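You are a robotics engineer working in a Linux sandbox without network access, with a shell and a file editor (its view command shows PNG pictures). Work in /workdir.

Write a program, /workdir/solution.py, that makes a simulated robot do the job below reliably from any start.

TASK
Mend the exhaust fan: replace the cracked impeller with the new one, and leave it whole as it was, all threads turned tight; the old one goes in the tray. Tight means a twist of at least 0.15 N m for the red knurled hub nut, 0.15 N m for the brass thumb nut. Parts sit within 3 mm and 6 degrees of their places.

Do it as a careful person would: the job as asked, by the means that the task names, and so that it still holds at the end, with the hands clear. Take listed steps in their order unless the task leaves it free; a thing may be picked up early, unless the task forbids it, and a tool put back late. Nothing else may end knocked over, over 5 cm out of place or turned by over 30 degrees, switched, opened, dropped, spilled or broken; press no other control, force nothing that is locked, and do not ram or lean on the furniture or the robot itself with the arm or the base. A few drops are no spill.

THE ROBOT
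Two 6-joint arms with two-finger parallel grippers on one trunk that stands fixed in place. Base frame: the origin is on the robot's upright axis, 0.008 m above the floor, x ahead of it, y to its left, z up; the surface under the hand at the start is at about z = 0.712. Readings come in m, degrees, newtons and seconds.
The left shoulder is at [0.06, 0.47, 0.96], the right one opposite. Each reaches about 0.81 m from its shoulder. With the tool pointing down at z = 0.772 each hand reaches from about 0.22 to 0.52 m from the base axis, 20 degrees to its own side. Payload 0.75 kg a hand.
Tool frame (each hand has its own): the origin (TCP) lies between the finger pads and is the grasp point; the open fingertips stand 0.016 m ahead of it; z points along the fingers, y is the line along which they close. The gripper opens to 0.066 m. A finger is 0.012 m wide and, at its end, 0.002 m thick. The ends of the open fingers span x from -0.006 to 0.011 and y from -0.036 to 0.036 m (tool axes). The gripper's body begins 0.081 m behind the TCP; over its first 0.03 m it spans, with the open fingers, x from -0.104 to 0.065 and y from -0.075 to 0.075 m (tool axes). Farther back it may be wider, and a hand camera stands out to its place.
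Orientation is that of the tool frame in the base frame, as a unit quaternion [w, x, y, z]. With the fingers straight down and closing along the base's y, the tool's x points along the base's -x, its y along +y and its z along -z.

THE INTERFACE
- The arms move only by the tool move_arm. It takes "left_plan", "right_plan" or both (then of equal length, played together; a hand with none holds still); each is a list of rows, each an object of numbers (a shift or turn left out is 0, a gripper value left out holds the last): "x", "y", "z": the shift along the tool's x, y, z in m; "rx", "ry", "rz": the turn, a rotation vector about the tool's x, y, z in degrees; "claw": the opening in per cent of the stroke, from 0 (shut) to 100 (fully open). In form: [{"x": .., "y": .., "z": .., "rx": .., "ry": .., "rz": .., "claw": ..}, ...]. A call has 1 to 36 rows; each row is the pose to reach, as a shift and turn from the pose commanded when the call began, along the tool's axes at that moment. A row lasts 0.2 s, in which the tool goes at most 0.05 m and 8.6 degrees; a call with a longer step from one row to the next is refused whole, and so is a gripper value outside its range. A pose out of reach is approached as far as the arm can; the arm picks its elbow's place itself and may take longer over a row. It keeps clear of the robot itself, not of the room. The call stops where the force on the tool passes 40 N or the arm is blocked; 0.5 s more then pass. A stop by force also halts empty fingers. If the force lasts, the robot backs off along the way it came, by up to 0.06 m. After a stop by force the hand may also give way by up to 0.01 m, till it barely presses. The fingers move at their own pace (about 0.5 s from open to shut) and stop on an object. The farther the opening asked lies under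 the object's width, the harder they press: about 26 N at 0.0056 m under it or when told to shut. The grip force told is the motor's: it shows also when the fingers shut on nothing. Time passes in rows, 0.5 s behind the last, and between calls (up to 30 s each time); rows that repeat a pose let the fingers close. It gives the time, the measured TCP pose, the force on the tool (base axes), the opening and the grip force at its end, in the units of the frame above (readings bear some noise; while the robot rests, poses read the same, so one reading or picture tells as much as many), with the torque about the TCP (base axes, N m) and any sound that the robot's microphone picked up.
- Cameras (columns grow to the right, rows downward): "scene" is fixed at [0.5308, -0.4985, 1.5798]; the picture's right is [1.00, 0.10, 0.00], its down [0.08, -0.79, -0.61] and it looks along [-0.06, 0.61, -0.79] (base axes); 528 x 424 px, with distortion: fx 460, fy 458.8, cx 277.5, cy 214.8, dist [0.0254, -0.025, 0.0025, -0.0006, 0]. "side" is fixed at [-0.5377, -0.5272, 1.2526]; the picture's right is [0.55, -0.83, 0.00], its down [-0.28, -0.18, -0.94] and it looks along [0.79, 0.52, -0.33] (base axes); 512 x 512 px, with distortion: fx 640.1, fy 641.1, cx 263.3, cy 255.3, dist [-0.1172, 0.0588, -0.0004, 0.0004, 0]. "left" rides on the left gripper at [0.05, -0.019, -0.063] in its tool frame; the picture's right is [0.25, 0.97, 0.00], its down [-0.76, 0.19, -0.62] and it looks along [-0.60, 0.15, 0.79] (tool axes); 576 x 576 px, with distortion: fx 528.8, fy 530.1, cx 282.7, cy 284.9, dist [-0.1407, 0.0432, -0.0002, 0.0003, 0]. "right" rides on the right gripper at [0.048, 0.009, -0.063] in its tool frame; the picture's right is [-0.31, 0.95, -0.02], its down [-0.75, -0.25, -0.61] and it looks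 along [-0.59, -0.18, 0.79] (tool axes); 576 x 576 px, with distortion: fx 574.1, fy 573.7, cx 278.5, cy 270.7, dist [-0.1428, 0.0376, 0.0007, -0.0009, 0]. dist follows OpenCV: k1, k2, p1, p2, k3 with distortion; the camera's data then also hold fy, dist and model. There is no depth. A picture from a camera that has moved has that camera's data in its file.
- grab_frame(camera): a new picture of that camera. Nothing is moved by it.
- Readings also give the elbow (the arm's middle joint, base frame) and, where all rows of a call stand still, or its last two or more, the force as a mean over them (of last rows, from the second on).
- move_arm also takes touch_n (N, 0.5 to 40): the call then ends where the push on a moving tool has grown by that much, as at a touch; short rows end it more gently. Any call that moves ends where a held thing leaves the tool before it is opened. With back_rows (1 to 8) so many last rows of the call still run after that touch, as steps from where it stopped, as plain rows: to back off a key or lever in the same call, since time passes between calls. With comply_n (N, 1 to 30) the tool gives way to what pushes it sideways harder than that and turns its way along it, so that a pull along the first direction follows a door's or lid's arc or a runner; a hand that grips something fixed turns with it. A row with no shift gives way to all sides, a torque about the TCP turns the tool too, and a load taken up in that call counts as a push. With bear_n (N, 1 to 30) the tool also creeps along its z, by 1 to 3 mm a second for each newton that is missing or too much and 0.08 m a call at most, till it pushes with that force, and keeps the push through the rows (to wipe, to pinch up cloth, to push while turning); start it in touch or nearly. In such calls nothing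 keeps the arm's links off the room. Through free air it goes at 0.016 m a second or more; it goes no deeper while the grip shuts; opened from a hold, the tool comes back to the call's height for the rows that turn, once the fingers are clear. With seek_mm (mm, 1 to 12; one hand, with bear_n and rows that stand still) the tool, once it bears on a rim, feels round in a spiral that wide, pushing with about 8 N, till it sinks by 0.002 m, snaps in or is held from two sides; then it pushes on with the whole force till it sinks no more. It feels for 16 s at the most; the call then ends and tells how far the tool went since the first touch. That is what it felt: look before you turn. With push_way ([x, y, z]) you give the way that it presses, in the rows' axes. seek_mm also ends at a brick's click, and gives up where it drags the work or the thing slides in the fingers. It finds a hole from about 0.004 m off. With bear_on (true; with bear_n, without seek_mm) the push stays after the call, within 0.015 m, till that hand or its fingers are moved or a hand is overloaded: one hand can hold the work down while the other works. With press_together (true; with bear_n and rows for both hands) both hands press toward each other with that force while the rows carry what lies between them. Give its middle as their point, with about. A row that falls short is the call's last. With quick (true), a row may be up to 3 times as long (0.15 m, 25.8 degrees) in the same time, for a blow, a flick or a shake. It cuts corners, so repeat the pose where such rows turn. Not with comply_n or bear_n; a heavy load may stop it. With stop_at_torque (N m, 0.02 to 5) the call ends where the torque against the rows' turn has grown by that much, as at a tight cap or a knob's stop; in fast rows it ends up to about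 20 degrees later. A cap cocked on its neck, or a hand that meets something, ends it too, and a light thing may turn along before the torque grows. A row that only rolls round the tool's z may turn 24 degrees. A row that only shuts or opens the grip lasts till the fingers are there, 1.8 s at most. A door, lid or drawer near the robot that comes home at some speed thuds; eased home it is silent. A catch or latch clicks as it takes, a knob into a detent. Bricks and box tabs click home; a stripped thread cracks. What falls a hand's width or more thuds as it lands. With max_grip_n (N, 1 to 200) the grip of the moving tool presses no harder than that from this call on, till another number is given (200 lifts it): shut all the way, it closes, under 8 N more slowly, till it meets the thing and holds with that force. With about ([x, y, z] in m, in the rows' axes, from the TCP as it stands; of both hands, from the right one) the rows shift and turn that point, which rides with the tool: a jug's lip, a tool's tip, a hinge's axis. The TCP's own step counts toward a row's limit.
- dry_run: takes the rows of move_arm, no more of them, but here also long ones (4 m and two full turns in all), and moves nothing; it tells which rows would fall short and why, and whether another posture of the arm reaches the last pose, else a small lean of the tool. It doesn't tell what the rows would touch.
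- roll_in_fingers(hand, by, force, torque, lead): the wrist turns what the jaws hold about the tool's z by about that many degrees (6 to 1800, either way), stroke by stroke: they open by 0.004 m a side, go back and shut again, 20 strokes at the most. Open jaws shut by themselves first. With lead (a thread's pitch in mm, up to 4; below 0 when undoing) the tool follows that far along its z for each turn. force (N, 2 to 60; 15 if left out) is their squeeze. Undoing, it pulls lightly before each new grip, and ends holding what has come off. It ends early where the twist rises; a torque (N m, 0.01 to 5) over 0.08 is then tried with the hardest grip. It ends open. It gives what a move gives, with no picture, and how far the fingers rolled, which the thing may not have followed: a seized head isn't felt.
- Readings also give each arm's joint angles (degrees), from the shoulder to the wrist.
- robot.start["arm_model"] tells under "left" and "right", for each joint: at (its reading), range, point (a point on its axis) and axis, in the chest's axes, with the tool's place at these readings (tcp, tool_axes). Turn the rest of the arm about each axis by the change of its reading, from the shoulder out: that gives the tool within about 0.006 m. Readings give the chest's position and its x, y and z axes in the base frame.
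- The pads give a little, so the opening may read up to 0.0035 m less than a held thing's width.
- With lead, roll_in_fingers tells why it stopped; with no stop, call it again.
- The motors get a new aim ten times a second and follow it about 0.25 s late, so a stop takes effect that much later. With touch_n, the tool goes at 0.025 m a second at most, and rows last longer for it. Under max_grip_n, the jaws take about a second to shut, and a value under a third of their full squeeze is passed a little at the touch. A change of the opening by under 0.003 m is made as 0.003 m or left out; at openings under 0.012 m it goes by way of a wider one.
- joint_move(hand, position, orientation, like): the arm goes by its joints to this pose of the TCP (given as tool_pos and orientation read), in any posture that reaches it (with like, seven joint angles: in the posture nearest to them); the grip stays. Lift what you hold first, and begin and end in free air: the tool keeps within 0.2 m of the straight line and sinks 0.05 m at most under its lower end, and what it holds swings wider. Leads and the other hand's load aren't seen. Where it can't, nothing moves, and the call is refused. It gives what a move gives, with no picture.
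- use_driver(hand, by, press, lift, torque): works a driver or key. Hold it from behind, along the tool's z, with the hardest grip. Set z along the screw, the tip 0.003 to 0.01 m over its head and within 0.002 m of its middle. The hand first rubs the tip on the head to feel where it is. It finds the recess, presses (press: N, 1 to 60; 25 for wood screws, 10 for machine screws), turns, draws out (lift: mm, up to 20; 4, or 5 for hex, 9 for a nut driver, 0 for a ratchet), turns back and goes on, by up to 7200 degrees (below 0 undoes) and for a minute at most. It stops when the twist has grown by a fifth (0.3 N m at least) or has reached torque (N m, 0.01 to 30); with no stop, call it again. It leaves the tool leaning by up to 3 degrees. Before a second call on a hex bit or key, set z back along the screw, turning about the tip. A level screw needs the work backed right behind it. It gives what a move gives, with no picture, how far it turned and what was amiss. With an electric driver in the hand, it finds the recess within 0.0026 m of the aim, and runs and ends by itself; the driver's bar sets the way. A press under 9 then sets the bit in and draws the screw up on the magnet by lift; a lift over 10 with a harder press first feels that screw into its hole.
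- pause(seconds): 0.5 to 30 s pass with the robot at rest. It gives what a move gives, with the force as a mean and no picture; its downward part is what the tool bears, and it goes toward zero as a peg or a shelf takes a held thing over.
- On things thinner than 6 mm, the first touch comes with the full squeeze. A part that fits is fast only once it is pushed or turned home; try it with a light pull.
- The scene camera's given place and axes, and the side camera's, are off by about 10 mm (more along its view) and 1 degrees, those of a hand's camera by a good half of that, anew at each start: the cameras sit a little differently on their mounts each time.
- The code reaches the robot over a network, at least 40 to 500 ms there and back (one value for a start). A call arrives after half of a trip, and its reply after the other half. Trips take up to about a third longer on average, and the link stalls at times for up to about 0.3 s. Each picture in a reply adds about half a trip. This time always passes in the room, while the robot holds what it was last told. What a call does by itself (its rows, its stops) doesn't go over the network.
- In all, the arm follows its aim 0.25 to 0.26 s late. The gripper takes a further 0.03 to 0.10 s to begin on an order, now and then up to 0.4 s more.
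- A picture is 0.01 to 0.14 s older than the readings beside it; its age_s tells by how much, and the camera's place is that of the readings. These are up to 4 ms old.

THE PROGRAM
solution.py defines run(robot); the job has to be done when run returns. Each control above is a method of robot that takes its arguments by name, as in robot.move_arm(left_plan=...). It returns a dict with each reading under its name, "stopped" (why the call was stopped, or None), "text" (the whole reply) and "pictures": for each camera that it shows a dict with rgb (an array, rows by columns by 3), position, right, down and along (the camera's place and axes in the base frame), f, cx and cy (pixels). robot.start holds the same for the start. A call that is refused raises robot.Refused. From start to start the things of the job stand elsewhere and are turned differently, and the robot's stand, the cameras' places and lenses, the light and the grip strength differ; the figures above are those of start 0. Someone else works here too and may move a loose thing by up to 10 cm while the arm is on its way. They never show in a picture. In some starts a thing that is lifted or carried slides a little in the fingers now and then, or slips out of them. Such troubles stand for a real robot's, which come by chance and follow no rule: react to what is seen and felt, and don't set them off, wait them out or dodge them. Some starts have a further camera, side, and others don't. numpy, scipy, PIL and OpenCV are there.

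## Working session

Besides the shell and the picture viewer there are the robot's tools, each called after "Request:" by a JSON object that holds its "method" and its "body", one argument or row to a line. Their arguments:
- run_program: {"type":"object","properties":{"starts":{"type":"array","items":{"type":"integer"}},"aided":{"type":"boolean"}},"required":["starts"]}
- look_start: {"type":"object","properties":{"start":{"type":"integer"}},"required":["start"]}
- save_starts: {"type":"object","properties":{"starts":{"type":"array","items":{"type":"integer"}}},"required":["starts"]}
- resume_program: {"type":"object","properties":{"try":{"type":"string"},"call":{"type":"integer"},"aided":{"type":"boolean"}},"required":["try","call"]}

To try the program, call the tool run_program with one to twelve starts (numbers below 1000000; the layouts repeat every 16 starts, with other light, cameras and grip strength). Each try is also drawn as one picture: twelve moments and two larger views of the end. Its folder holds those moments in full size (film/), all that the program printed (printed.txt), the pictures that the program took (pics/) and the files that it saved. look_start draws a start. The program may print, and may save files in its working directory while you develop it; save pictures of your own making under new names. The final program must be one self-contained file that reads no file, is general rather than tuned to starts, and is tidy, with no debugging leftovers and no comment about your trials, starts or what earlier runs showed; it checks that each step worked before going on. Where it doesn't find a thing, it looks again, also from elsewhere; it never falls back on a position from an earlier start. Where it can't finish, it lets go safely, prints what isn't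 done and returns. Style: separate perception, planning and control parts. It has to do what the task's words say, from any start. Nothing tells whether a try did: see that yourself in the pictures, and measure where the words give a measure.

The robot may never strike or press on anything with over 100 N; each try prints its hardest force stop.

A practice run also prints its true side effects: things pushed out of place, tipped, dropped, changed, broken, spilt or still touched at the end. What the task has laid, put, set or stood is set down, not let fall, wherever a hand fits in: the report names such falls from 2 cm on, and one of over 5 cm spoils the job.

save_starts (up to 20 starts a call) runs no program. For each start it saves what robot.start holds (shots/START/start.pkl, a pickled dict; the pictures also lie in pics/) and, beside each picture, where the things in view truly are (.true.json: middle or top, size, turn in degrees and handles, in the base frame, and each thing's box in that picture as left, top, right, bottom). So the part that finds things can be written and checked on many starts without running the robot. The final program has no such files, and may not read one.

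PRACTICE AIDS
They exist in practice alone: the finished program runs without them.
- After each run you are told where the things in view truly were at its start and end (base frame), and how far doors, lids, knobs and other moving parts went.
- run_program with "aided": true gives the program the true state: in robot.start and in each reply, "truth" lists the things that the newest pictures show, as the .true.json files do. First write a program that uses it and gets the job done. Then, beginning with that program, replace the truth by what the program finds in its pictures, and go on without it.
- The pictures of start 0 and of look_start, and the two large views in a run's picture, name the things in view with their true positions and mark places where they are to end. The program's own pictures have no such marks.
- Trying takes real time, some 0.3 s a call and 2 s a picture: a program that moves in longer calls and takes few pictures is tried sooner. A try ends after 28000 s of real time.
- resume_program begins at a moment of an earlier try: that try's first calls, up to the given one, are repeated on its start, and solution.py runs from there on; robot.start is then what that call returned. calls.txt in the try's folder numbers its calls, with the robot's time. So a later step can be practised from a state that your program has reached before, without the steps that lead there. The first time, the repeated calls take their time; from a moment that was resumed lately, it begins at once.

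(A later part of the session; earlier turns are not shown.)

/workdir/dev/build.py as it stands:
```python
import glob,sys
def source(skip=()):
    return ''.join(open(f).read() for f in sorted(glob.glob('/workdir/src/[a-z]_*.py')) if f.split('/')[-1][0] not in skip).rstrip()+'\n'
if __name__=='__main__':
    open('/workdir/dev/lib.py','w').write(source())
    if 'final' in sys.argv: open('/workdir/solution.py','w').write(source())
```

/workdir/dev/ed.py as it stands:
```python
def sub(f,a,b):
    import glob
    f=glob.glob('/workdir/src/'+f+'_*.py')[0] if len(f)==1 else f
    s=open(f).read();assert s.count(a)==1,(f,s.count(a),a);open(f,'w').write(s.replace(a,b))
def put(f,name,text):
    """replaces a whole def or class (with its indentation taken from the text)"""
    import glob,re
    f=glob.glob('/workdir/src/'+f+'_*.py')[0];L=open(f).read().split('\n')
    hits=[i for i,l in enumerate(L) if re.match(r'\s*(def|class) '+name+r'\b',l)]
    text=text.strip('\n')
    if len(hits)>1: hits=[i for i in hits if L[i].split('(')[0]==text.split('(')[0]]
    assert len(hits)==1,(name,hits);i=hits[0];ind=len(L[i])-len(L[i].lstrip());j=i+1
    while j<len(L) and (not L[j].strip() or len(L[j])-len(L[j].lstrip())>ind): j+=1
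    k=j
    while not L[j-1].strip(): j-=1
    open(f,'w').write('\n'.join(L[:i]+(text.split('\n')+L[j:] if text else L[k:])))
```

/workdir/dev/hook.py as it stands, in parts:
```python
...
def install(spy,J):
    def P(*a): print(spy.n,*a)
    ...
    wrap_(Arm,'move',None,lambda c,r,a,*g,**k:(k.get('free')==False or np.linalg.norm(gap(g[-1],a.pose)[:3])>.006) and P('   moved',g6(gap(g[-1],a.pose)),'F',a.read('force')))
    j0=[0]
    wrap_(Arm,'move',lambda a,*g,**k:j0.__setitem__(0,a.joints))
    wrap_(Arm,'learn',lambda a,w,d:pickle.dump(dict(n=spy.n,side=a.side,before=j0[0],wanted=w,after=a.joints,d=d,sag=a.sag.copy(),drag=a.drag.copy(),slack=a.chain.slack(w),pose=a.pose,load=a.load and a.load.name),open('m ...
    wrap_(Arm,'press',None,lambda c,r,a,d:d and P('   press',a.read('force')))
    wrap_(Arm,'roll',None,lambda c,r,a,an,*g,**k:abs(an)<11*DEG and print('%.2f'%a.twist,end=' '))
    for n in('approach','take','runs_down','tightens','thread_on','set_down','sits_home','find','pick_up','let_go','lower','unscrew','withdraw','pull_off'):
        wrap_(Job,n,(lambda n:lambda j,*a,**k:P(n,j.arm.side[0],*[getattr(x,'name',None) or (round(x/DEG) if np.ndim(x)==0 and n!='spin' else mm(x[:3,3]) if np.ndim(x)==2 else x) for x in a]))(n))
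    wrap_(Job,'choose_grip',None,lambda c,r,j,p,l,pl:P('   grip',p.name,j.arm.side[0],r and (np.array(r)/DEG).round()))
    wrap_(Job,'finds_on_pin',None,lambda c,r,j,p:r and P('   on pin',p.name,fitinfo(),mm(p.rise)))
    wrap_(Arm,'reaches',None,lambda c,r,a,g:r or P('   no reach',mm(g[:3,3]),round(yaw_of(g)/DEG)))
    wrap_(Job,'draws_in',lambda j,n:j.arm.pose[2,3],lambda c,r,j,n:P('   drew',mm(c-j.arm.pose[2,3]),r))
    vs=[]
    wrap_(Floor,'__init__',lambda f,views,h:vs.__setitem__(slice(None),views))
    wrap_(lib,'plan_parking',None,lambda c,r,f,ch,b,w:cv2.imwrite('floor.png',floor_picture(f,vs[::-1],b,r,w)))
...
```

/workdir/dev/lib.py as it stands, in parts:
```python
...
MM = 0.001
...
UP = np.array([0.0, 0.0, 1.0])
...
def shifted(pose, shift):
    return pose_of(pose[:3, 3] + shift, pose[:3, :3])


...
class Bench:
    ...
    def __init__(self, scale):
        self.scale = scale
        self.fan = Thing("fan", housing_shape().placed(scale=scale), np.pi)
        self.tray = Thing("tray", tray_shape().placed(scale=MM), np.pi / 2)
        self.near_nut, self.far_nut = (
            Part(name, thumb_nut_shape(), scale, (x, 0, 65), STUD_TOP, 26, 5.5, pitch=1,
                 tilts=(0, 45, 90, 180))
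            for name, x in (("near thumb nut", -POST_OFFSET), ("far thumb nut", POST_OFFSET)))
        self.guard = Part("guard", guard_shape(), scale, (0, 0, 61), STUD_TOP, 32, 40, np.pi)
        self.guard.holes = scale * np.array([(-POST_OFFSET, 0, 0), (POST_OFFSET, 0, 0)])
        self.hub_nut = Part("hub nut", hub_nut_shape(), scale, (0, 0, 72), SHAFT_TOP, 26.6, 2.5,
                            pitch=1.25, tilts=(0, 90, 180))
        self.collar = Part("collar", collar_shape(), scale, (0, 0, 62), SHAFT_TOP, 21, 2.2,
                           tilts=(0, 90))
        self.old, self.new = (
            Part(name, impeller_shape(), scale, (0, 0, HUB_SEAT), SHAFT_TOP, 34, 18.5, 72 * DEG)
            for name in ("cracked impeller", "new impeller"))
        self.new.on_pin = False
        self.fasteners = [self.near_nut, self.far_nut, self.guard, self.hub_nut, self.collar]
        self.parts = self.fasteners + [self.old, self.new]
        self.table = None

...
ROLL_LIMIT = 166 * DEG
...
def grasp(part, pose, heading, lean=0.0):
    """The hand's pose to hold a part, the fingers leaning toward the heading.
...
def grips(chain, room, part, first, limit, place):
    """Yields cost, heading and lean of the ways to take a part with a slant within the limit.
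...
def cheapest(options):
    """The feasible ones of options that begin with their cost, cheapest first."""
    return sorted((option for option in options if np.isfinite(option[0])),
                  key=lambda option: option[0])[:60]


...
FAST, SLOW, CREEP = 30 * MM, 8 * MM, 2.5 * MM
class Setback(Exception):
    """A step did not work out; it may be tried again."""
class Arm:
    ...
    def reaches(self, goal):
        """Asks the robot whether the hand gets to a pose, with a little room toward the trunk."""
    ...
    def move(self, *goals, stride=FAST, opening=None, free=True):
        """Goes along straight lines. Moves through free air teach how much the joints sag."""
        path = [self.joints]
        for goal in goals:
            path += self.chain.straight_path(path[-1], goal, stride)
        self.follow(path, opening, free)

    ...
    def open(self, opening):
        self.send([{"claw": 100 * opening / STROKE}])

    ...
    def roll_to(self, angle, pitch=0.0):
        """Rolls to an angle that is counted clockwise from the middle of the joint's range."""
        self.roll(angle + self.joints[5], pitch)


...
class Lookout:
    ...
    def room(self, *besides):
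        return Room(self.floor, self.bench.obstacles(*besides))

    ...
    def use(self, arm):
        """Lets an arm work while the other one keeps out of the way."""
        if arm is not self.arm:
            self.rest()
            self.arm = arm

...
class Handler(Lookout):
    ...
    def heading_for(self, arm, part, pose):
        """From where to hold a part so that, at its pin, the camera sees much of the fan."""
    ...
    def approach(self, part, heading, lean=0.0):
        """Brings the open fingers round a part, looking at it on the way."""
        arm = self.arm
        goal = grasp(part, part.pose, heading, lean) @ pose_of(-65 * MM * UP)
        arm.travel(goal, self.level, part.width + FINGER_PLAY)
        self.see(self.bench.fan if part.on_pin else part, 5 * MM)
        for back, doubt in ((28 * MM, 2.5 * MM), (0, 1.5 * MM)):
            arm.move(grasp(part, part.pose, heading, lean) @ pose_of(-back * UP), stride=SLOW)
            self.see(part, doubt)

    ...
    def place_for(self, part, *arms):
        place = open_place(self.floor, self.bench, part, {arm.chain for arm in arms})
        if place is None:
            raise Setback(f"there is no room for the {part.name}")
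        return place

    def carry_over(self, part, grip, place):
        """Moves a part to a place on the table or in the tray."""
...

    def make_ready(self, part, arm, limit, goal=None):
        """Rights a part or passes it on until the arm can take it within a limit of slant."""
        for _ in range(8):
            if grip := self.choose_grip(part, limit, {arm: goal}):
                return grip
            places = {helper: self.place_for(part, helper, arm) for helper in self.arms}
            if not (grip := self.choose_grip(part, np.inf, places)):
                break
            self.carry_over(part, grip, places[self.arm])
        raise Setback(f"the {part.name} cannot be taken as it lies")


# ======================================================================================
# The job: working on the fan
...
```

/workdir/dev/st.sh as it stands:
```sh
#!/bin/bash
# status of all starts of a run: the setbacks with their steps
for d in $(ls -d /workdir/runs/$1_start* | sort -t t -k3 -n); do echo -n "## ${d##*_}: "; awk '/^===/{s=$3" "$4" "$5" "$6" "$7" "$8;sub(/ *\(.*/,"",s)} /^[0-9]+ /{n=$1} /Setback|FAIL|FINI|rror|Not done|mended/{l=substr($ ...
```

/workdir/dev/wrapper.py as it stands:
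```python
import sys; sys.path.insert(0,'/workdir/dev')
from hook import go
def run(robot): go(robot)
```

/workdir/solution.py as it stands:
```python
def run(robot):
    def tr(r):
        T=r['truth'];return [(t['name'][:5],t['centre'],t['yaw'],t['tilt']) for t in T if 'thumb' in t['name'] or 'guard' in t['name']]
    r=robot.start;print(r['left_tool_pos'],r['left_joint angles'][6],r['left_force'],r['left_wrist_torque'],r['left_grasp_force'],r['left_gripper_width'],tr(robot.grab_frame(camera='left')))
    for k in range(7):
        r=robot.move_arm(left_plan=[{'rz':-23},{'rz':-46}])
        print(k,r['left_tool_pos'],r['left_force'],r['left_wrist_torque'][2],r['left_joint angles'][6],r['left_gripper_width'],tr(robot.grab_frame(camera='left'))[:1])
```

Request:
{"method": "resume_program", "body": {
  "try": "029_start109",
  "call": 788,
  "aided": true
}}

```text
start 109: the program ran to its end; ended at 1457 s after 15 calls; force stops 0; side effects: fan frame was pushed out of place; fan guard is still touched; fan nut1 is still touched; picture: runs/031_start109/film.png
truly, at the start (base frame, m): new impeller middle [0.414, 0.111, 0.731], turned -83.0 degrees; brass collar middle [0.457, 0.3, 0.78], turned -73.0 degrees; wire guard middle [0.457, 0.3, 0.798], turned -28.0 degrees; red knurled hub nut middle [0.457, 0.3, 0.794], turned -73.0 degrees; brass thumb nut middle [0.373, 0.344, 0.786], turned -73.0 degrees; brass thumb nut middle [0.54, 0.255, 0.786], turned -73.0 degrees; cracked impeller middle [0.458, 0.297, 0.761], turned -73.0 degrees; fan scrap top [0.441, -0.054, 0.721], turned -85.0 degrees; tray middle [0.441, -0.054, 0.727], turned -85.0 degrees; green exhaust fan middle [0.457, 0.3, 0.755], turned -73.0 degrees; exhaust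 fan leaflet middle [0.712, 0.463, 0.849], turned -85.0 degrees; batten holder middle [0.616, -0.011, 0.737], turned -84.0 degrees; see-through carrier bag middle [0.644, -0.062, 0.775]; batten holder middle [0.621, -0.08, 0.737], turned -84.0 degrees; wide yellow tape roll middle [0.652, 0.061, 0.747], turned -84.0 degrees
truly, at the end (base frame, m): new impeller middle [0.311, 0.404, 0.761], turned 52.0 degrees; brass collar middle [0.309, 0.402, 0.78], turned 49.0 degrees; wire guard middle [0.308, 0.402, 0.798], turned 102.0 degrees; red knurled hub nut middle [0.308, 0.402, 0.794], turned 119.0 degrees; brass thumb nut middle [0.329, 0.309, 0.787], turned -33.0 degrees; brass thumb nut middle [0.288, 0.494, 0.786], turned 64.0 degrees; cracked impeller middle [0.428, -0.046, 0.735], turned -115.0 degrees; fan scrap top [0.441, -0.054, 0.721], turned -85.0 degrees; green exhaust fan middle [0.308, 0.402, 0.755], turned 57.0 degrees; exhaust fan leaflet middle [0.723, 0.464, 0.849], turned -86.0 degrees; tray middle [0.441, -0.054, 0.727], turned -85.0 degrees; wide yellow tape roll middle [0.652, 0.061, 0.747], turned -84.0 degrees
[0.3322, 0.3492, 0.7943] -164.7 [-1.7, 1.1, -2.4] [-0.08, -0.05, 0.03] 0.1 0.0364 [('wire ', [0.417, 0.297, 0.798], -31.0, 0), ('brass', [0.334, 0.345, 0.787], -163.0, 0), ('brass', [0.497, 0.248, 0.786], -69.0, 0)]
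0 [0.3313, 0.3471, 0.7943] [-3.6, -2.1, -1.8] -0.05 -119.5 0.0367 [('wire ', [0.417, 0.299, 0.798], -32.0, 0)]
1 [0.3315, 0.3472, 0.7944] [-0.9, -1.8, 0.9] -0.03 -73.8 0.0364 [('wire ', [0.419, 0.307, 0.798], -36.0, 0)]
2 [0.3333, 0.3476, 0.7946] [3.1, -2.9, 0.5] -0.12 -28.1 0.0367 [('wire ', [0.407, 0.316, 0.798], -37.0, 0)]
3 [0.3345, 0.3484, 0.7949] [2.4, -1.6, 4.8] -0.43 16.9 0.0367 [('wire ', [0.395, 0.323, 0.798], -31.0, 0)]
4 [0.3338, 0.348, 0.7954] [-0.4, 1.1, 2.2] -0.42 63.5 0.0364 [('wire ', [0.392, 0.371, 0.798], 12.0, 0)]
5 [0.3337, 0.3487, 0.7957] [-1.0, -0.6, 6.1] -0.5 108.5 0.0364 [('wire ', [0.356, 0.404, 0.798], 57.0, 0)]
6 [0.3339, 0.348, 0.7964] [-1.1, -0.9, 3.6] -0.45 154.9 0.036 [('wire ', [0.308, 0.402, 0.798], 102.0, 0)]
```

```bash
cd /workdir && cp dev/wrapper.py solution.py && cat > dev/t41.py <<'EOF'
"""how far the hand sinks between a grip and the following opening, in the nut-fitting steps"""
import re,sys,glob
for d in sorted(glob.glob('/workdir/runs/%s_start*'%sys.argv[1])):
    steps=[(int(l.split()[2]),l.split(None,3)[3].split('(')[0]) for l in open(d+'/out.txt') if l.startswith('===')]+[(99999,'')]
    C={}
    for l in open(d+'/calls.log'):
        m=re.match(r'(\d+) move_ l \S+ (\d+) (\{.*?\}) (\{.*?\})? *\[(.*?)\] j7 (\S+)',l)
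        if m: C[int(m[1])]=(m[3],m[4],[float(x) for x in m[5].split()],float(m[6]))
    for (a,name),(b,_) in zip(steps,steps[1:]):
        if 'fit' in name and 'nut' in name:
            s='';z=None
            for n in range(a,min(b,max(C)+1)):
                if n not in C: continue
                r,o,p,j=C[n]
                if o and 'grip' in o: z=p[2];f=o.split(':')[1].strip(' }');j0=j
                elif 'claw' in r and z and f!='20': s+=' %s%.1f/%d'%('L' if f=='9' else 'F',z-p[2],j0-j);z=None
            print(d.split('_')[-1],name[8:11],s)
EOF
python dev/t41.py 028; python dev/t41.py 026 | grep -v hub
```

```text
start16 hub  L2.0/331 L1.9/331 L1.3/330 L1.3/331 L1.5/331 F1.3/264
start16 far  L3.3/331 L2.2/331 L1.8/330 L2.1/331 F1.9/329 F0.3/24
start16 nea  L2.6/331 L1.6/330 L1.6/331 L2.5/328 L1.3/112 F1.2/329 F0.5/33
start23 hub  L1.7/330 L2.6/329 L1.7/331 L1.6/331 L1.2/331 F1.5/187
start23 far  L1.3/331 L1.0/331 L1.7/329 L2.5/330 L1.6/330 L1.8/330 L2.6/247 F1.1/183
start23 nea  L2.6/331 L2.0/330 L2.4/331 L2.7/330 L3.0/330 L2.2/329 L1.4/96 F1.4/168
start24 hub  L1.4/331 L1.6/331 L1.0/330 L0.4/331 L1.6/331 F1.4/290
start24 far  L2.6/331 L2.7/331 L3.2/331 L0.4/331 L1.3/330 L1.5/330 L0.4/119 F1.4/328 F0.7/21
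start24 nea  L1.7/331 L2.2/330 L1.9/328 L2.6/330 L2.8/330 L2.1/269 F0.9/293
start31 hub  L2.2/331 L1.7/332 L1.6/331 L1.5/332 L1.5/123 F1.0/178
start31 far  L2.4/330 L2.1/331 L1.1/331 L0.9/331 L1.6/331 L1.7/294 F0.3/33
start31 nea  L1.7/331 L1.3/331 L1.4/332 L1.2/330 L0.9/331 L0.8/201 F1.8/274
start19 far  L1.4/330 L1.9/331 L-0.7/331 L2.6/331 L1.0/330 F1.7/223
start19 nea  L1.7/331 L2.1/331 L1.8/331 L1.1/331 L1.0/331 L1.8/323 F1.8/217
start20 far  L1.9/331 L1.4/331 L1.4/331 L0.9/331 L1.1/331 F1.4/331 F0.0/11
start20 nea  L1.6/330 L1.1/331 L1.1/331 L1.8/331 L1.2/328 L1.1/331 F1.6/328 F0.6/21
start22 far  L2.0/331 L1.8/331 L1.0/330 L1.1/331 L1.0/331 L1.4/272 F0.9/279
start22 nea  L2.8/331 L3.3/331 L3.4/330 L2.4/329 L2.2/330 L2.0/330 L2.8/183 F1.3/233
start24 far  L1.2/330 L1.6/330 L1.4/330 L1.2/330 L0.9/331 L1.7/331 L0.5/156 F1.6/246
start24 nea  L1.9/332 L2.5/332 L1.8/331 L2.1/330 L1.8/331 L1.9/245 F1.3/328
start26 far  L1.2/330 L2.2/331 L1.5/330 L1.8/330 L1.2/257 F1.2/328 F-0.5/20
start26 nea  L2.6/330 L2.6/329 L2.0/330 L1.5/332 L3.3/330 L2.1/244 F1.8/250
```

```bash
cd /workdir && cat > /tmp/e.py <<'EOF'
import sys;sys.path.insert(0,'dev')
from ed import *
sub('c',"STUD_TOP, 26, 5.5, pitch=1,","STUD_TOP, 26, 7.3, pitch=1,")
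sub('f',"""        arm = self.arm
        arm.roll_to(-sense * ROLL_LIMIT)
""","""        arm = self.arm
        sunk = (grasp(nut, nut.pose, 0) - arm.pose)[2, 3]
        if sunk > 2 * MM:
            arm.move(shifted(arm.pose, sunk * UP), stride=SLOW)
        arm.roll_to(-sense * ROLL_LIMIT)
""")
put('f','choose_grip','''
    def choose_grip(self, part, arm, limit, place):
        """Heading and lean for an arm to take a part and bring it to a place, if any; or None."""
        first = self.heading_for(arm, part, part.pose)
        for _, *grip in cheapest(grips(arm.chain, self.room(part), part, first, limit, place)):
            self.use(arm)
            if arm.reaches(grasp(part, part.pose, *grip)):
                return grip
        return None
''')
put('f','make_ready','''
    def make_ready(self, part, arm, limit, goal=None):
        """Rights a part or passes it on until the arm can take it within a limit of slant."""
        for _ in range(6):
            if grip := self.choose_grip(part, arm, limit, goal):
                return grip
            for helper in sorted(self.arms, key=lambda helper: helper is not arm):
                place = self.place_for(part, helper, arm)
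                if grip := self.choose_grip(part, helper, np.inf, place):
                    self.carry_over(part, grip, place)
                    break
        raise Setback(f"the {part.name} cannot be taken as it lies")
''')
sub('dev/hook.py',"lambda c,r,j,p,l,pl:P('   grip',p.name,j.arm.side[0]","lambda c,r,j,p,a,l,pl:P('   grip',p.name,a.side[0]")
EOF
python /tmp/e.py && python dev/build.py
```

```text
(no output)
```

Request:
{"method": "run_program", "body": {
  "starts": [101,109,33,34,35,36,38,41,42,43,44,46],
  "aided": true
}}

```text
start 101: the program ran to its end; ended at 1661 s after 864 calls; force stops 1, the hardest at 48 N; side effects: none; picture: runs/032_start101/film.png
truly, at the start (base frame, m): new impeller middle [0.439, -0.144, 0.726], turned -39.0 degrees; brass collar middle [0.482, 0.26, 0.776], turned -94.0 degrees; wire guard middle [0.482, 0.26, 0.794], turned -49.0 degrees; red knurled hub nut middle [0.482, 0.26, 0.79], turned -94.0 degrees; brass thumb nut middle [0.419, 0.333, 0.782], turned -94.0 degrees; brass thumb nut middle [0.544, 0.186, 0.782], turned -94.0 degrees; cracked impeller middle [0.481, 0.257, 0.756], turned -94.0 degrees; fan scrap top [0.442, 0.047, 0.715], turned -74.0 degrees; tray middle [0.442, 0.047, 0.721], turned -74.0 degrees; green exhaust fan middle [0.482, 0.26, 0.751], turned -94.0 degrees; batten holder middle [0.611, -0.082, 0.734], turned -90.0 degrees; see-through carrier bag middle [0.635, -0.135, 0.77]; batten holder middle [0.609, -0.151, 0.734], turned -90.0 degrees; wide yellow tape roll middle [0.655, -0.013, 0.743], turned -90.0 degrees; screw box middle [0.618, -0.222, 0.73], turned -85.0 degrees; ceiling rose middle [0.698, -0.125, 0.767], turned -90.0 degrees
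truly, at the end (base frame, m): new impeller middle [0.482, 0.26, 0.756], turned -21.0 degrees; brass collar middle [0.479, 0.261, 0.776], turned -97.0 degrees; wire guard middle [0.479, 0.261, 0.794], turned -49.0 degrees; red knurled hub nut middle [0.479, 0.261, 0.79], turned -153.0 degrees; brass thumb nut middle [0.416, 0.334, 0.782], turned 65.0 degrees; brass thumb nut middle [0.542, 0.188, 0.782], turned -53.0 degrees; cracked impeller middle [0.442, 0.045, 0.73], turned -105.0 degrees; fan scrap top [0.442, 0.047, 0.715], turned -74.0 degrees; green exhaust fan middle [0.479, 0.261, 0.751], turned -94.0 degrees; lead's lamp holder middle [0.617, -0.353, 0.728], turned 143.0 degrees; lamp holder push bar middle [0.619, -0.355, 0.728], slid to -0.003 (shut -0.003, open 0.003); holder box middle [0.673, -0.46, 0.745], turned -90.0 degrees
truly, parts that move: lamp holder push bar slides from -3 (shut) to 3 (open) mm: -3 at the start, -3 to -3 on the way, -3 at the end

start 109: the program ran to its end; ended at 1823 s after 1010 calls; force stops 0; side effects: none; picture: runs/032_start109/film.png
truly, at the start (base frame, m): new impeller middle [0.414, 0.111, 0.731], turned -83.0 degrees; brass collar middle [0.457, 0.3, 0.78], turned -73.0 degrees; wire guard middle [0.457, 0.3, 0.798], turned -28.0 degrees; red knurled hub nut middle [0.457, 0.3, 0.794], turned -73.0 degrees; brass thumb nut middle [0.373, 0.344, 0.786], turned -73.0 degrees; brass thumb nut middle [0.54, 0.255, 0.786], turned -73.0 degrees; cracked impeller middle [0.458, 0.297, 0.761], turned -73.0 degrees; fan scrap top [0.441, -0.054, 0.721], turned -85.0 degrees; tray middle [0.441, -0.054, 0.727], turned -85.0 degrees; green exhaust fan middle [0.457, 0.3, 0.755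], turned -73.0 degrees; exhaust fan leaflet middle [0.712, 0.463, 0.849], turned -85.0 degrees; batten holder middle [0.616, -0.011, 0.737], turned -84.0 degrees; see-through carrier bag middle [0.644, -0.062, 0.775]; batten holder middle [0.621, -0.08, 0.737], turned -84.0 degrees; wide yellow tape roll middle [0.652, 0.061, 0.747], turned -84.0 degrees
truly, at the end (base frame, m): new impeller middle [0.45, 0.293, 0.761], turned -75.0 degrees; brass collar middle [0.45, 0.297, 0.78], turned -59.0 degrees; wire guard middle [0.451, 0.296, 0.798], turned -28.0 degrees; red knurled hub nut middle [0.45, 0.297, 0.794], turned -132.0 degrees; brass thumb nut middle [0.366, 0.341, 0.786], turned 95.0 degrees; brass thumb nut middle [0.533, 0.252, 0.786], turned 163.0 degrees; cracked impeller middle [0.438, -0.054, 0.735], turned -115.0 degrees; fan scrap top [0.441, -0.054, 0.721], turned -85.0 degrees; green exhaust fan middle [0.45, 0.297, 0.755], turned -73.0 degrees; exhaust fan leaflet middle [0.712, 0.463, 0.849], turned -85.0 degrees

start 33: the program ran to its end; ended at 1599 s after 801 calls; force stops 0; side effects: none; picture: runs/032_start33/film.png
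truly, at the start (base frame, m): new impeller middle [0.438, 0.075, 0.736], turned 19.0 degrees; brass collar middle [0.44, 0.273, 0.787], turned -83.0 degrees; wire guard middle [0.44, 0.273, 0.807], turned -38.0 degrees; red knurled hub nut middle [0.44, 0.273, 0.802], turned -83.0 degrees; brass thumb nut middle [0.362, 0.334, 0.794], turned -83.0 degrees; brass thumb nut middle [0.517, 0.212, 0.794], turned -83.0 degrees; cracked impeller middle [0.44, 0.27, 0.768], turned -83.0 degrees; fan scrap top [0.447, -0.086, 0.726], turned -102.0 degrees; tray middle [0.447, -0.086, 0.732], turned -102.0 degrees; green exhaust fan middle [0.44, 0.273, 0.762], turned -83.0 degrees; batten holder middle [0.61, -0.028, 0.744], turned -84.0 degrees; see-through carrier bag middle [0.638, -0.079, 0.78]; batten holder middle [0.615, -0.097, 0.744], turned -84.0 degrees; wide yellow tape roll middle [0.646, 0.044, 0.752], turned -84.0 degrees; screw box middle [0.63, -0.167, 0.739], turned -79.0 degrees
truly, at the end (base frame, m): new impeller middle [0.429, 0.281, 0.768], turned 60.0 degrees; brass collar middle [0.427, 0.278, 0.787], turned -89.0 degrees; wire guard middle [0.427, 0.278, 0.807], turned -38.0 degrees; red knurled hub nut middle [0.427, 0.278, 0.802], turned 66.0 degrees; brass thumb nut middle [0.35, 0.339, 0.794], turned 85.0 degrees; brass thumb nut middle [0.505, 0.217, 0.794], turned -125.0 degrees; cracked impeller middle [0.446, -0.089, 0.74], turned -113.0 degrees; fan scrap top [0.447, -0.086, 0.726], turned -102.0 degrees; green exhaust fan middle [0.427, 0.278, 0.762], turned -83.0 degrees; lead's lamp holder middle [0.641, -0.298, 0.739], turned 121.0 degrees; lamp holder push bar middle [0.642, -0.301, 0.738], slid to -0.003 (shut -0.003, open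 0.003)
truly, parts that move: lamp holder push bar slides from -3 (shut) to 3 (open) mm: -3 at the start, -3 to -3 on the way, -3 at the end

start 34: the program ran to its end; ended at 1982 s after 1006 calls; force stops 0; side effects: none; picture: runs/032_start34/film.png
truly, at the start (base frame, m): new impeller middle [0.456, 0.018, 0.74], turned 78.0 degrees; brass collar middle [0.518, 0.178, 0.789], turned -106.0 degrees; wire guard middle [0.518, 0.178, 0.808], turned -61.0 degrees; red knurled hub nut middle [0.518, 0.178, 0.803], turned -106.0 degrees; brass thumb nut middle [0.471, 0.261, 0.795], turned -106.0 degrees; brass thumb nut middle [0.564, 0.096, 0.795], turned -106.0 degrees; cracked impeller middle [0.517, 0.175, 0.77], turned -106.0 degrees; fan scrap top [0.426, -0.207, 0.73], turned -99.0 degrees; tray middle [0.426, -0.207, 0.736], turned -99.0 degrees; green exhaust fan middle [0.518, 0.178, 0.765], turned -106.0 degrees; batten holder middle [0.613, -0.173, 0.746], turned -95.0 degrees; see-through carrier bag middle [0.632, -0.229, 0.785]; batten holder middle [0.605, -0.242, 0.746], turned -95.0 degrees; wide yellow tape roll middle [0.664, -0.11, 0.757], turned -95.0 degrees; screw box middle [0.607, -0.313, 0.744], turned -90.0 degrees; ceiling rose middle [0.695, -0.225, 0.78], turned -95.0 degrees
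truly, at the end (base frame, m): new impeller middle [0.512, 0.183, 0.77], turned 110.0 degrees; brass collar middle [0.513, 0.181, 0.789], turned -105.0 degrees; wire guard middle [0.514, 0.18, 0.808], turned -60.0 degrees; red knurled hub nut middle [0.513, 0.18, 0.803], turned -104.0 degrees; brass thumb nut middle [0.466, 0.262, 0.795], turned 117.0 degrees; brass thumb nut middle [0.561, 0.099, 0.795], turned 173.0 degrees; cracked impeller middle [0.423, -0.21, 0.744], turned -124.0 degrees; fan scrap top [0.426, -0.207, 0.73], turned -99.0 degrees; tray middle [0.426, -0.207, 0.736], turned -99.0 degrees; lead's lamp holder middle [0.61, -0.453, 0.743], turned 119.0 degrees; lamp holder push bar middle [0.611, -0.456, 0.742], slid to -0.003 (shut -0.003, open 0.003); screw box middle [0.607, -0.313, 0.744], turned -90.0 degrees; green exhaust fan middle [0.513, 0.18, 0.765], turned -105.0 degrees; holder box middle [0.637, -0.556, 0.758], turned -95.0 degrees; batten holder middle [0.605, -0.242, 0.746], turned -95.0 degrees; see-through carrier bag middle [0.632, -0.229, 0.785]
truly, parts that move: lamp holder push bar slides from -3 (shut) to 3 (open) mm: -3 at the start, -3 to -3 on the way, -3 at the end

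start 35: the program ran to its end; ended at 1464 s after 826 calls; force stops 0; side effects: none; picture: runs/032_start35/film.png
truly, at the start (base frame, m): new impeller middle [0.344, 0.008, 0.732], turned -30.0 degrees; brass collar middle [0.454, 0.201, 0.782], turned -100.0 degrees; wire guard middle [0.454, 0.201, 0.801], turned -55.0 degrees; red knurled hub nut middle [0.454, 0.201, 0.796], turned -100.0 degrees; brass thumb nut middle [0.399, 0.28, 0.788], turned -100.0 degrees; brass thumb nut middle [0.51, 0.122, 0.788], turned -100.0 degrees; cracked impeller middle [0.454, 0.198, 0.763], turned -100.0 degrees; fan scrap top [0.34, -0.151, 0.721], turned -89.0 degrees; tray middle [0.34, -0.151, 0.727], turned -89.0 degrees; batten holder middle [0.533, -0.163, 0.738], turned -101.0 degrees; see-through carrier bag middle [0.545, -0.22, 0.775]; green exhaust fan middle [0.454, 0.201, 0.757], turned -100.0 degrees; batten holder middle [0.518, -0.231, 0.738], turned -101.0 degrees; wide yellow tape roll middle [0.589, -0.105, 0.746], turned -101.0 degrees; screw box middle [0.513, -0.302, 0.734], turned -95.0 degrees; ceiling rose middle [0.609, -0.223, 0.772], turned -101.0 degrees
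truly, at the end (base frame, m): new impeller middle [0.441, 0.2, 0.763], turned -27.0 degrees; brass collar middle [0.438, 0.201, 0.782], turned -104.0 degrees; wire guard middle [0.438, 0.201, 0.801], turned -54.0 degrees; red knurled hub nut middle [0.438, 0.201, 0.796], turned -34.0 degrees; brass thumb nut middle [0.381, 0.279, 0.788], turned -170.0 degrees; brass thumb nut middle [0.495, 0.123, 0.788], turned -74.0 degrees; cracked impeller middle [0.339, -0.149, 0.736], turned -109.0 degrees; fan scrap top [0.34, -0.151, 0.721], turned -89.0 degrees; lead's lamp holder middle [0.486, -0.443, 0.734], turned 125.0 degrees; lamp holder push bar middle [0.487, -0.446, 0.734], slid to -0.003 (shut -0.003, open 0.003); holder box middle [0.521, -0.545, 0.751], turned -99.0 degrees; screw box middle [0.513, -0.302, 0.734], turned -95.0 degrees; green exhaust fan middle [0.438, 0.201, 0.757], turned -99.0 degrees; fan plate box middle [0.519, -0.67, 0.774], turned -52.0 degrees; batten holder middle [0.518, -0.231, 0.738], turned -101.0 degrees; see-through carrier bag middle [0.545, -0.22, 0.775]
truly, parts that move: lamp holder push bar slides from -3 (shut) to 3 (open) mm: -3 at the start, -3 to -3 on the way, -3 at the end

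start 36: the program ran to its end; ended at 1782 s after 972 calls; force stops 0; side effects: none; picture: runs/032_start36/film.png
truly, at the start (base frame, m): new impeller middle [0.418, 0.062, 0.727], turned -139.0 degrees; brass collar middle [0.486, 0.243, 0.778], turned -108.0 degrees; wire guard middle [0.486, 0.243, 0.797], turned -63.0 degrees; red knurled hub nut middle [0.486, 0.243, 0.793], turned -108.0 degrees; brass thumb nut middle [0.441, 0.33, 0.785], turned -108.0 degrees; brass thumb nut middle [0.53, 0.155, 0.785], turned -108.0 degrees; cracked impeller middle [0.485, 0.24, 0.759], turned -108.0 degrees; fan scrap top [0.405, -0.164, 0.717], turned -96.0 degrees; green exhaust fan middle [0.486, 0.243, 0.753], turned -108.0 degrees; tray middle [0.405, -0.164, 0.723], turned -96.0 degrees; batten holder middle [0.583, -0.117, 0.735], turned -98.0 degrees; see-through carrier bag middle [0.599, -0.173, 0.771]
truly, at the end (base frame, m): new impeller middle [0.478, 0.241, 0.759], turned -109.0 degrees; brass collar middle [0.479, 0.244, 0.778], turned -98.0 degrees; wire guard middle [0.479, 0.244, 0.797], turned -63.0 degrees; red knurled hub nut middle [0.479, 0.245, 0.793], turned -147.0 degrees; brass thumb nut middle [0.435, 0.332, 0.785], turned -101.0 degrees; brass thumb nut middle [0.523, 0.157, 0.785], turned 146.0 degrees; cracked impeller middle [0.404, -0.165, 0.732], turned -117.0 degrees; fan scrap top [0.405, -0.164, 0.717], turned -96.0 degrees; green exhaust fan middle [0.479, 0.245, 0.753], turned -108.0 degrees; lead's lamp holder middle [0.569, -0.395, 0.73], turned 111.0 degrees; lamp holder push bar middle [0.569, -0.398, 0.729], slid to -0.003 (shut -0.003, open 0.003); holder box middle [0.588, -0.5, 0.747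], turned -98.0 degrees; screw box middle [0.569, -0.256, 0.73], turned -93.0 degrees; tray middle [0.405, -0.164, 0.723], turned -96.0 degrees; fan plate box middle [0.593, -0.624, 0.769], turned -48.0 degrees; white cable coil middle [0.59, -0.628, 0.734], turned -98.0 degrees
truly, parts that move: lamp holder push bar slides from -3 (shut) to 3 (open) mm: -3 at the start, -3 to -3 on the way, -3 at the end

start 38: the program ran to its end; ended at 1459 s after 858 calls; force stops 0; side effects: none; picture: runs/032_start38/film.png
truly, at the start (base frame, m): new impeller middle [0.318, -0.097, 0.74], turned -44.0 degrees; brass collar middle [0.36, 0.306, 0.79], turned -87.0 degrees; wire guard middle [0.36, 0.306, 0.809], turned -42.0 degrees; red knurled hub nut middle [0.36, 0.306, 0.805], turned -87.0 degrees; brass thumb nut middle [0.287, 0.372, 0.797], turned -87.0 degrees; brass thumb nut middle [0.432, 0.24, 0.797], turned -87.0 degrees; cracked impeller middle [0.36, 0.303, 0.771], turned -87.0 degrees; fan scrap top [0.327, 0.106, 0.729], turned -78.0 degrees; tray middle [0.327, 0.106, 0.734], turned -78.0 degrees; green exhaust fan middle [0.36, 0.306, 0.765], turned -87.0 degrees; batten holder middle [0.513, -0.011, 0.747], turned -88.0 degrees; see-through carrier bag middle [0.539, -0.063, 0.783]; wide yellow tape roll middle [0.554, 0.059, 0.758], turned -88.0 degrees; batten holder middle [0.514, -0.08, 0.747], turned -88.0 degrees; exhaust fan leaflet middle [0.651, 0.478, 0.858], turned -82.0 degrees; screw box middle [0.525, -0.151, 0.743], turned -83.0 degrees
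truly, at the end (base frame, m): new impeller middle [0.351, 0.314, 0.771], turned -13.0 degrees; brass collar middle [0.348, 0.315, 0.79], turned -95.0 degrees; wire guard middle [0.349, 0.315, 0.809], turned -41.0 degrees; red knurled hub nut middle [0.348, 0.315, 0.805], turned -86.0 degrees; brass thumb nut middle [0.274, 0.38, 0.797], turned 111.0 degrees; brass thumb nut middle [0.422, 0.25, 0.797], turned -81.0 degrees; cracked impeller middle [0.326, 0.104, 0.743], turned -114.0 degrees; fan scrap top [0.327, 0.106, 0.729], turned -78.0 degrees; green exhaust fan middle [0.348, 0.315, 0.765], turned -86.0 degrees; lead's lamp holder middle [0.519, -0.296, 0.742], turned 152.0 degrees; holder box middle [0.588, -0.387, 0.759], turned -88.0 degrees; exhaust fan leaflet middle [0.651, 0.478, 0.858], turned -82.0 degrees; fan plate box middle [0.616, -0.508, 0.781], turned -38.0 degrees; white cable coil middle [0.614, -0.512, 0.746], turned -88.0 degrees; tray middle [0.327, 0.106, 0.734], turned -78.0 degrees; screw box middle [0.525, -0.151, 0.743], turned -83.0 degrees
truly, parts that move: lamp holder push bar slides from -3 (shut) to 3 (open) mm: -3 at the start, -3 to -3 on the way, -3 at the end

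start 41: the program ran to its end; ended at 1282 s after 734 calls; force stops 0; side effects: none; picture: runs/032_start41/film.png
truly, at the start (base frame, m): new impeller middle [0.308, -0.063, 0.736], turned -103.0 degrees; brass collar middle [0.386, 0.152, 0.786], turned -102.0 degrees; wire guard middle [0.386, 0.152, 0.804], turned -57.0 degrees; red knurled hub nut middle [0.386, 0.152, 0.8], turned -102.0 degrees; brass thumb nut middle [0.335, 0.232, 0.792], turned -102.0 degrees; brass thumb nut middle [0.438, 0.072, 0.792], turned -102.0 degrees; cracked impeller middle [0.386, 0.149, 0.767], turned -102.0 degrees; fan scrap top [0.253, -0.24, 0.726], turned -118.0 degrees; green exhaust fan middle [0.386, 0.152, 0.761], turned -102.0 degrees; see-through carrier bag middle [0.451, -0.263, 0.778]; wide yellow tape roll middle [0.496, -0.152, 0.754], turned -103.0 degrees; batten holder middle [0.44, -0.207, 0.743], turned -103.0 degrees; tray middle [0.253, -0.24, 0.731], turned -118.0 degrees; batten holder middle [0.422, -0.273, 0.743], turned -103.0 degrees; ceiling rose middle [0.514, -0.269, 0.778], turned -103.0 degrees; ceiling rose middle [0.546, -0.205, 0.738], turned -103.0 degrees
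truly, at the end (base frame, m): new impeller middle [0.374, 0.158, 0.767], turned -103.0 degrees; brass collar middle [0.374, 0.161, 0.786], turned -113.0 degrees; wire guard middle [0.375, 0.161, 0.804], turned -57.0 degrees; red knurled hub nut middle [0.374, 0.161, 0.8], turned -144.0 degrees; brass thumb nut middle [0.407, 0.302, 0.734], turned 14.0 degrees; brass thumb nut middle [0.427, 0.082, 0.792], turned 40.0 degrees; cracked impeller middle [0.254, -0.243, 0.74], turned -110.0 degrees; fan scrap top [0.253, -0.24, 0.726], turned -118.0 degrees; exhaust fan leaflet middle [0.679, 0.16, 0.855], turned -104.0 degrees; lead's lamp holder middle [0.375, -0.465, 0.739], turned 131.0 degrees; lamp holder push bar middle [0.377, -0.468, 0.739], slid to -0.003 (shut -0.003, open 0.003); screw box middle [0.415, -0.344, 0.739], turned -97.0 degrees; holder box middle [0.414, -0.589, 0.754], turned -103.0 degrees; see-through carrier bag middle [0.451, -0.263, 0.778]; green lead middle [0.561, -0.478, 0.776]; batten holder middle [0.422, -0.273, 0.743], turned -103.0 degrees
truly, parts that move: lamp holder push bar slides from -3 (shut) to 3 (open) mm: -3 at the start, -3 to -3 on the way, -3 at the end

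start 42: the program ran to its end; ended at 1523 s after 817 calls; force stops 0; side effects: none; picture: runs/032_start42/film.png
truly, at the start (base frame, m): new impeller middle [0.277, -0.03, 0.745], turned -116.0 degrees; brass collar middle [0.389, 0.168, 0.796], turned -98.0 degrees; wire guard middle [0.389, 0.168, 0.815], turned -53.0 degrees; red knurled hub nut middle [0.389, 0.168, 0.81], turned -98.0 degrees; brass thumb nut middle [0.329, 0.246, 0.802], turned -98.0 degrees; brass thumb nut middle [0.449, 0.089, 0.802], turned -98.0 degrees; cracked impeller middle [0.389, 0.165, 0.776], turned -98.0 degrees; fan scrap top [0.264, -0.193, 0.734], turned -97.0 degrees; green exhaust fan middle [0.389, 0.168, 0.77], turned -98.0 degrees; tray middle [0.264, -0.193, 0.739], turned -97.0 degrees; wide yellow tape roll middle [0.512, -0.113, 0.76], turned -102.0 degrees; batten holder middle [0.456, -0.17, 0.75], turned -101.0 degrees; see-through carrier bag middle [0.469, -0.227, 0.788]; batten holder middle [0.44, -0.238, 0.75], turned -101.0 degrees; ceiling rose middle [0.532, -0.23, 0.786], turned -101.0 degrees; ceiling rose middle [0.562, -0.166, 0.746], turned -101.0 degrees
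truly, at the end (base frame, m): new impeller middle [0.376, 0.177, 0.776], turned -95.0 degrees; brass collar middle [0.377, 0.18, 0.796], turned -113.0 degrees; wire guard middle [0.377, 0.18, 0.815], turned -49.0 degrees; red knurled hub nut middle [0.376, 0.18, 0.81], turned 140.0 degrees; brass thumb nut middle [0.312, 0.255, 0.802], turned 51.0 degrees; brass thumb nut middle [0.441, 0.105, 0.802], turned -111.0 degrees; cracked impeller middle [0.263, -0.194, 0.748], turned -109.0 degrees; fan scrap top [0.264, -0.193, 0.734], turned -97.0 degrees; lead's lamp holder middle [0.466, -0.412, 0.747], turned 93.0 degrees; lamp holder push bar middle [0.466, -0.415, 0.746], slid to -0.003 (shut -0.003, open 0.003); holder box middle [0.441, -0.554, 0.761], turned -101.0 degrees; screw box middle [0.434, -0.309, 0.747], turned -96.0 degrees; green lead middle [0.585, -0.43, 0.784]; drill bit box middle [0.556, -0.419, 0.754], turned -101.0 degrees; batten holder middle [0.44, -0.238, 0.75], turned -101.0 degrees; see-through carrier bag middle [0.469, -0.227, 0.788]
truly, parts that move: lamp holder push bar slides from -3 (shut) to 3 (open) mm: -3 at the start, -3 to -3 on the way, -3 at the end

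start 43: the program ran to its end; ended at 1474 s after 809 calls; force stops 0; side effects: none; picture: runs/032_start43/film.png
truly, at the start (base frame, m): new impeller middle [0.341, 0.049, 0.728], turned 114.0 degrees; brass collar middle [0.397, 0.227, 0.778], turned -92.0 degrees; wire guard middle [0.397, 0.227, 0.797], turned -47.0 degrees; red knurled hub nut middle [0.397, 0.227, 0.792], turned -92.0 degrees; brass thumb nut middle [0.331, 0.298, 0.784], turned -92.0 degrees; brass thumb nut middle [0.463, 0.156, 0.784], turned -92.0 degrees; cracked impeller middle [0.397, 0.224, 0.758], turned -92.0 degrees; fan scrap top [0.354, -0.128, 0.717], turned -108.0 degrees; tray middle [0.354, -0.128, 0.723], turned -108.0 degrees; batten holder middle [0.545, -0.106, 0.735], turned -90.0 degrees; wide yellow tape roll middle [0.589, -0.039, 0.744], turned -90.0 degrees; see-through carrier bag middle [0.569, -0.159, 0.771]; green exhaust fan middle [0.397, 0.227, 0.753], turned -92.0 degrees; batten holder middle [0.543, -0.175, 0.735], turned -90.0 degrees; ceiling rose middle [0.632, -0.15, 0.767], turned -90.0 degrees; screw box middle [0.551, -0.246, 0.731], turned -85.0 degrees
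truly, at the end (base frame, m): new impeller middle [0.391, 0.232, 0.758], turned 125.0 degrees; brass collar middle [0.392, 0.23, 0.778], turned -105.0 degrees; wire guard middle [0.393, 0.23, 0.797], turned -47.0 degrees; red knurled hub nut middle [0.392, 0.23, 0.792], turned -116.0 degrees; brass thumb nut middle [0.326, 0.3, 0.784], turned 51.0 degrees; brass thumb nut middle [0.458, 0.159, 0.784], turned 159.0 degrees; cracked impeller middle [0.354, -0.132, 0.731], turned -110.0 degrees; fan scrap top [0.354, -0.128, 0.717], turned -108.0 degrees; green exhaust fan middle [0.392, 0.23, 0.753], turned -92.0 degrees; lead's lamp holder middle [0.568, -0.386, 0.73], turned 133.0 degrees; lamp holder push bar middle [0.57, -0.389, 0.73], slid to -0.003 (shut -0.003, open 0.003); holder box middle [0.605, -0.485, 0.749], turned -90.0 degrees; screw box middle [0.551, -0.246, 0.731], turned -85.0 degrees; tray middle [0.354, -0.128, 0.723], turned -108.0 degrees; fan plate box middle [0.628, -0.607, 0.769], turned -40.0 degrees; batten holder middle [0.543, -0.175, 0.735], turned -90.0 degrees
truly, parts that move: lamp holder push bar slides from -3 (shut) to 3 (open) mm: -3 at the start, -3 to -3 on the way, -3 at the end

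start 44: the program ran to its end; ended at 1850 s after 844 calls; force stops 0; side effects: none; picture: runs/032_start44/film.png
truly, at the start (base frame, m): new impeller middle [0.35, 0.071, 0.727], turned 52.0 degrees; brass collar middle [0.389, 0.25, 0.776], turned -82.0 degrees; wire guard middle [0.389, 0.25, 0.795], turned -37.0 degrees; red knurled hub nut middle [0.389, 0.25, 0.79], turned -82.0 degrees; brass thumb nut middle [0.312, 0.308, 0.782], turned -82.0 degrees; brass thumb nut middle [0.466, 0.192, 0.782], turned -82.0 degrees; cracked impeller middle [0.389, 0.247, 0.757], turned -82.0 degrees; fan scrap top [0.377, -0.1, 0.716], turned -104.0 degrees; tray middle [0.377, -0.1, 0.722], turned -104.0 degrees; green exhaust fan middle [0.389, 0.25, 0.751], turned -82.0 degrees; batten holder middle [0.549, -0.048, 0.733], turned -88.0 degrees; exhaust fan leaflet middle [0.711, 0.334, 0.845], turned -103.0 degrees; see-through carrier bag middle [0.576, -0.1, 0.771]; batten holder middle [0.55, -0.117, 0.733], turned -88.0 degrees; wide yellow tape roll middle [0.59, 0.021, 0.743], turned -88.0 degrees; screw box middle [0.561, -0.188, 0.731], turned -83.0 degrees
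truly, at the end (base frame, m): new impeller middle [0.385, 0.257, 0.757], turned 60.0 degrees; brass collar middle [0.383, 0.254, 0.776], turned -150.0 degrees; wire guard middle [0.384, 0.254, 0.795], turned -38.0 degrees; red knurled hub nut middle [0.383, 0.254, 0.791], turned -175.0 degrees; brass thumb nut middle [0.307, 0.313, 0.782], turned -115.0 degrees; brass thumb nut middle [0.459, 0.196, 0.782], turned 45.0 degrees; cracked impeller middle [0.374, -0.099, 0.73], turned 170.0 degrees; fan scrap top [0.377, -0.1, 0.716], turned -104.0 degrees; green exhaust fan middle [0.383, 0.254, 0.751], turned -83.0 degrees; lead's lamp holder middle [0.54, -0.334, 0.729], turned 138.0 degrees; lamp holder push bar middle [0.542, -0.336, 0.729], slid to -0.003 (shut -0.003, open 0.003); holder box middle [0.626, -0.424, 0.744], turned -88.0 degrees; fan plate box middle [0.651, -0.549, 0.768], turned -41.0 degrees; exhaust fan leaflet middle [0.711, 0.334, 0.845], turned -103.0 degrees; screw box middle [0.561, -0.188, 0.731], turned -83.0 degrees; white cable coil middle [0.652, -0.551, 0.733], turned -89.0 degrees
truly, parts that move: lamp holder push bar slides from -3 (shut) to 3 (open) mm: -3 at the start, -3 to -3 on the way, -3 at the end

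start 46: the program ran to its end; ended at 1489 s after 801 calls; force stops 0; side effects: none; picture: runs/032_start46/film.png
truly, at the start (base frame, m): new impeller middle [0.457, -0.009, 0.734], turned -110.0 degrees; brass collar middle [0.5, 0.154, 0.783], turned -119.0 degrees; wire guard middle [0.5, 0.154, 0.801], turned -74.0 degrees; red knurled hub nut middle [0.5, 0.154, 0.797], turned -119.0 degrees; brass thumb nut middle [0.474, 0.244, 0.789], turned -119.0 degrees; brass thumb nut middle [0.527, 0.063, 0.789], turned -119.0 degrees; cracked impeller middle [0.499, 0.151, 0.764], turned -119.0 degrees; fan scrap top [0.336, -0.172, 0.723], turned -104.0 degrees; tray middle [0.336, -0.172, 0.729], turned -104.0 degrees; green exhaust fan middle [0.5, 0.154, 0.758], turned -119.0 degrees; batten holder middle [0.552, -0.201, 0.742], turned -102.0 degrees; wide yellow tape roll middle [0.609, -0.145, 0.749], turned -103.0 degrees; see-through carrier bag middle [0.564, -0.258, 0.778]; batten holder middle [0.535, -0.268, 0.742], turned -102.0 degrees; ceiling rose middle [0.627, -0.263, 0.772], turned -102.0 degrees; screw box middle [0.528, -0.339, 0.737], turned -97.0 degrees
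truly, at the end (base frame, m): new impeller middle [0.496, 0.152, 0.764], turned -120.0 degrees; brass collar middle [0.497, 0.155, 0.783], turned -106.0 degrees; wire guard middle [0.497, 0.156, 0.801], turned -74.0 degrees; red knurled hub nut middle [0.497, 0.155, 0.797], turned 56.0 degrees; brass thumb nut middle [0.471, 0.246, 0.789], turned 17.0 degrees; brass thumb nut middle [0.524, 0.065, 0.789], turned 177.0 degrees; cracked impeller middle [0.335, -0.174, 0.738], turned -116.0 degrees; fan scrap top [0.336, -0.172, 0.723], turned -104.0 degrees; lead's lamp holder middle [0.476, -0.477, 0.737], turned 108.0 degrees; lamp holder push bar middle [0.477, -0.48, 0.736], slid to -0.003 (shut -0.003, open 0.003); screw box middle [0.528, -0.339, 0.737], turned -97.0 degrees; holder box middle [0.529, -0.584, 0.754], turned -102.0 degrees; batten holder middle [0.535, -0.268, 0.742], turned -102.0 degrees; tray middle [0.336, -0.172, 0.729], turned -104.0 degrees; see-through carrier bag middle [0.564, -0.258, 0.778]; ceiling rose middle [0.627, -0.263, 0.772], turned -102.0 degrees
truly, parts that move: lamp holder push bar slides from -3 (shut) to 3 (open) mm: -3 at the start, -3 to -3 on the way, -3 at the end
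```

```bash
cd /workdir; dev/st.sh 032; tail -25 runs/032_start41/out.txt | cut -c1-170
```

```text
## start33: 
  [797 slide the fan back] @796 FINISHED
## start34: 
  [73 take off the near thumb] @121 stopped in row 6 (left hand): the held thing left the tool; the commanded pose is now 
  [636 fit the far thumb nut] @645 stopped in row 5 (left hand): the held thing left the tool; the commanded pose is now 
  [990 slide the fan back] @1002 FINISHED
## start35: 
  [822 slide the fan back] @821 FINISHED
## start36: 
  [155 take off the far thumb] @211 the far thumb nut is not where it was.
  [485 fit the collar] @491 the collar is not where it was.
  [956 slide the fan back] @968 FINISHED
## start38: 
  [210 take off the guard] @221 stopped in row 5 (left hand): the held thing left the tool; the commanded pose is now 
  [542 fit the guard] @569 the fan is not where it was.++
  [854 slide the fan back] @853 FINISHED
## start41: 
  [704 fit the near thumb nut] @714 stopped in row 5 (left hand): the held thing left the tool; the commanded pose is now  @724 the near thumb nut cannot be taken as it lies. @724 a move was refused: 100.15151515151516 is not a number from 0 to 100.+++ @724 FAILED fit the near thumb nut
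## start42: 
  [449 fit the hub nut] @452 the hub nut is not where it was.
  [813 slide the fan back] @812 FINISHED
## start43: 
  [320 take off the cracked impeller] @328 stopped in row 8 (left hand): the held thing left the tool; the commanded pose is now 
  [794 slide the fan back] @805 FINISHED
## start44: 
  [428 fit the collar] @433 the collar is not where it was.
  [688 fit the near thumb nut] @803 the fan is not where it was.
  [829 slide the fan back] @840 FINISHED
## start46: 
  [786 slide the fan back] @797 FINISHED
## start101: 
  [348 fit the new impeller] @409 stopped in row 19 (left hand): the force on the tool passed its limit at 48 N (the rea
  [847 slide the fan back] @860 FINISHED
## start109: 
  [283 take off the hub nut] @349 the hub nut is not where it was. @368 stopped in row 4 (left hand): the held thing left the tool; the commanded pose is now 
  [695 fit the far thumb nut] @704 stopped in row 6 (left hand): the held thing left the tool; the commanded pose is now 
  [992 slide the fan back] @1006 FINISHED
724    grip near thumb nut l None
724    grip near thumb nut l None
724    grip near thumb nut r None
724    grip near thumb nut l None
724    grip near thumb nut l None
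724    grip near thumb nut r None
724    grip near thumb nut l None
724    grip near thumb nut l None
724    grip near thumb nut r None
Setback: the near thumb nut cannot be taken as it lies.
724 withdraw l
Setback: a move was refused: 100.15151515151516 is not a number from 0 to 100.
724 withdraw l
Setback: a move was refused: 100.15151515151516 is not a number from 0 to 100.
724 withdraw l
Setback: a move was refused: 100.15151515151516 is not a number from 0 to 100.
724 withdraw l
Setback: a move was refused: 100.15151515151516 is not a number from 0 to 100.
FAILED fit the near thumb nut
724 withdraw l
724 withdraw l
724 withdraw l
724 withdraw l
724 withdraw l
724 withdraw l
```

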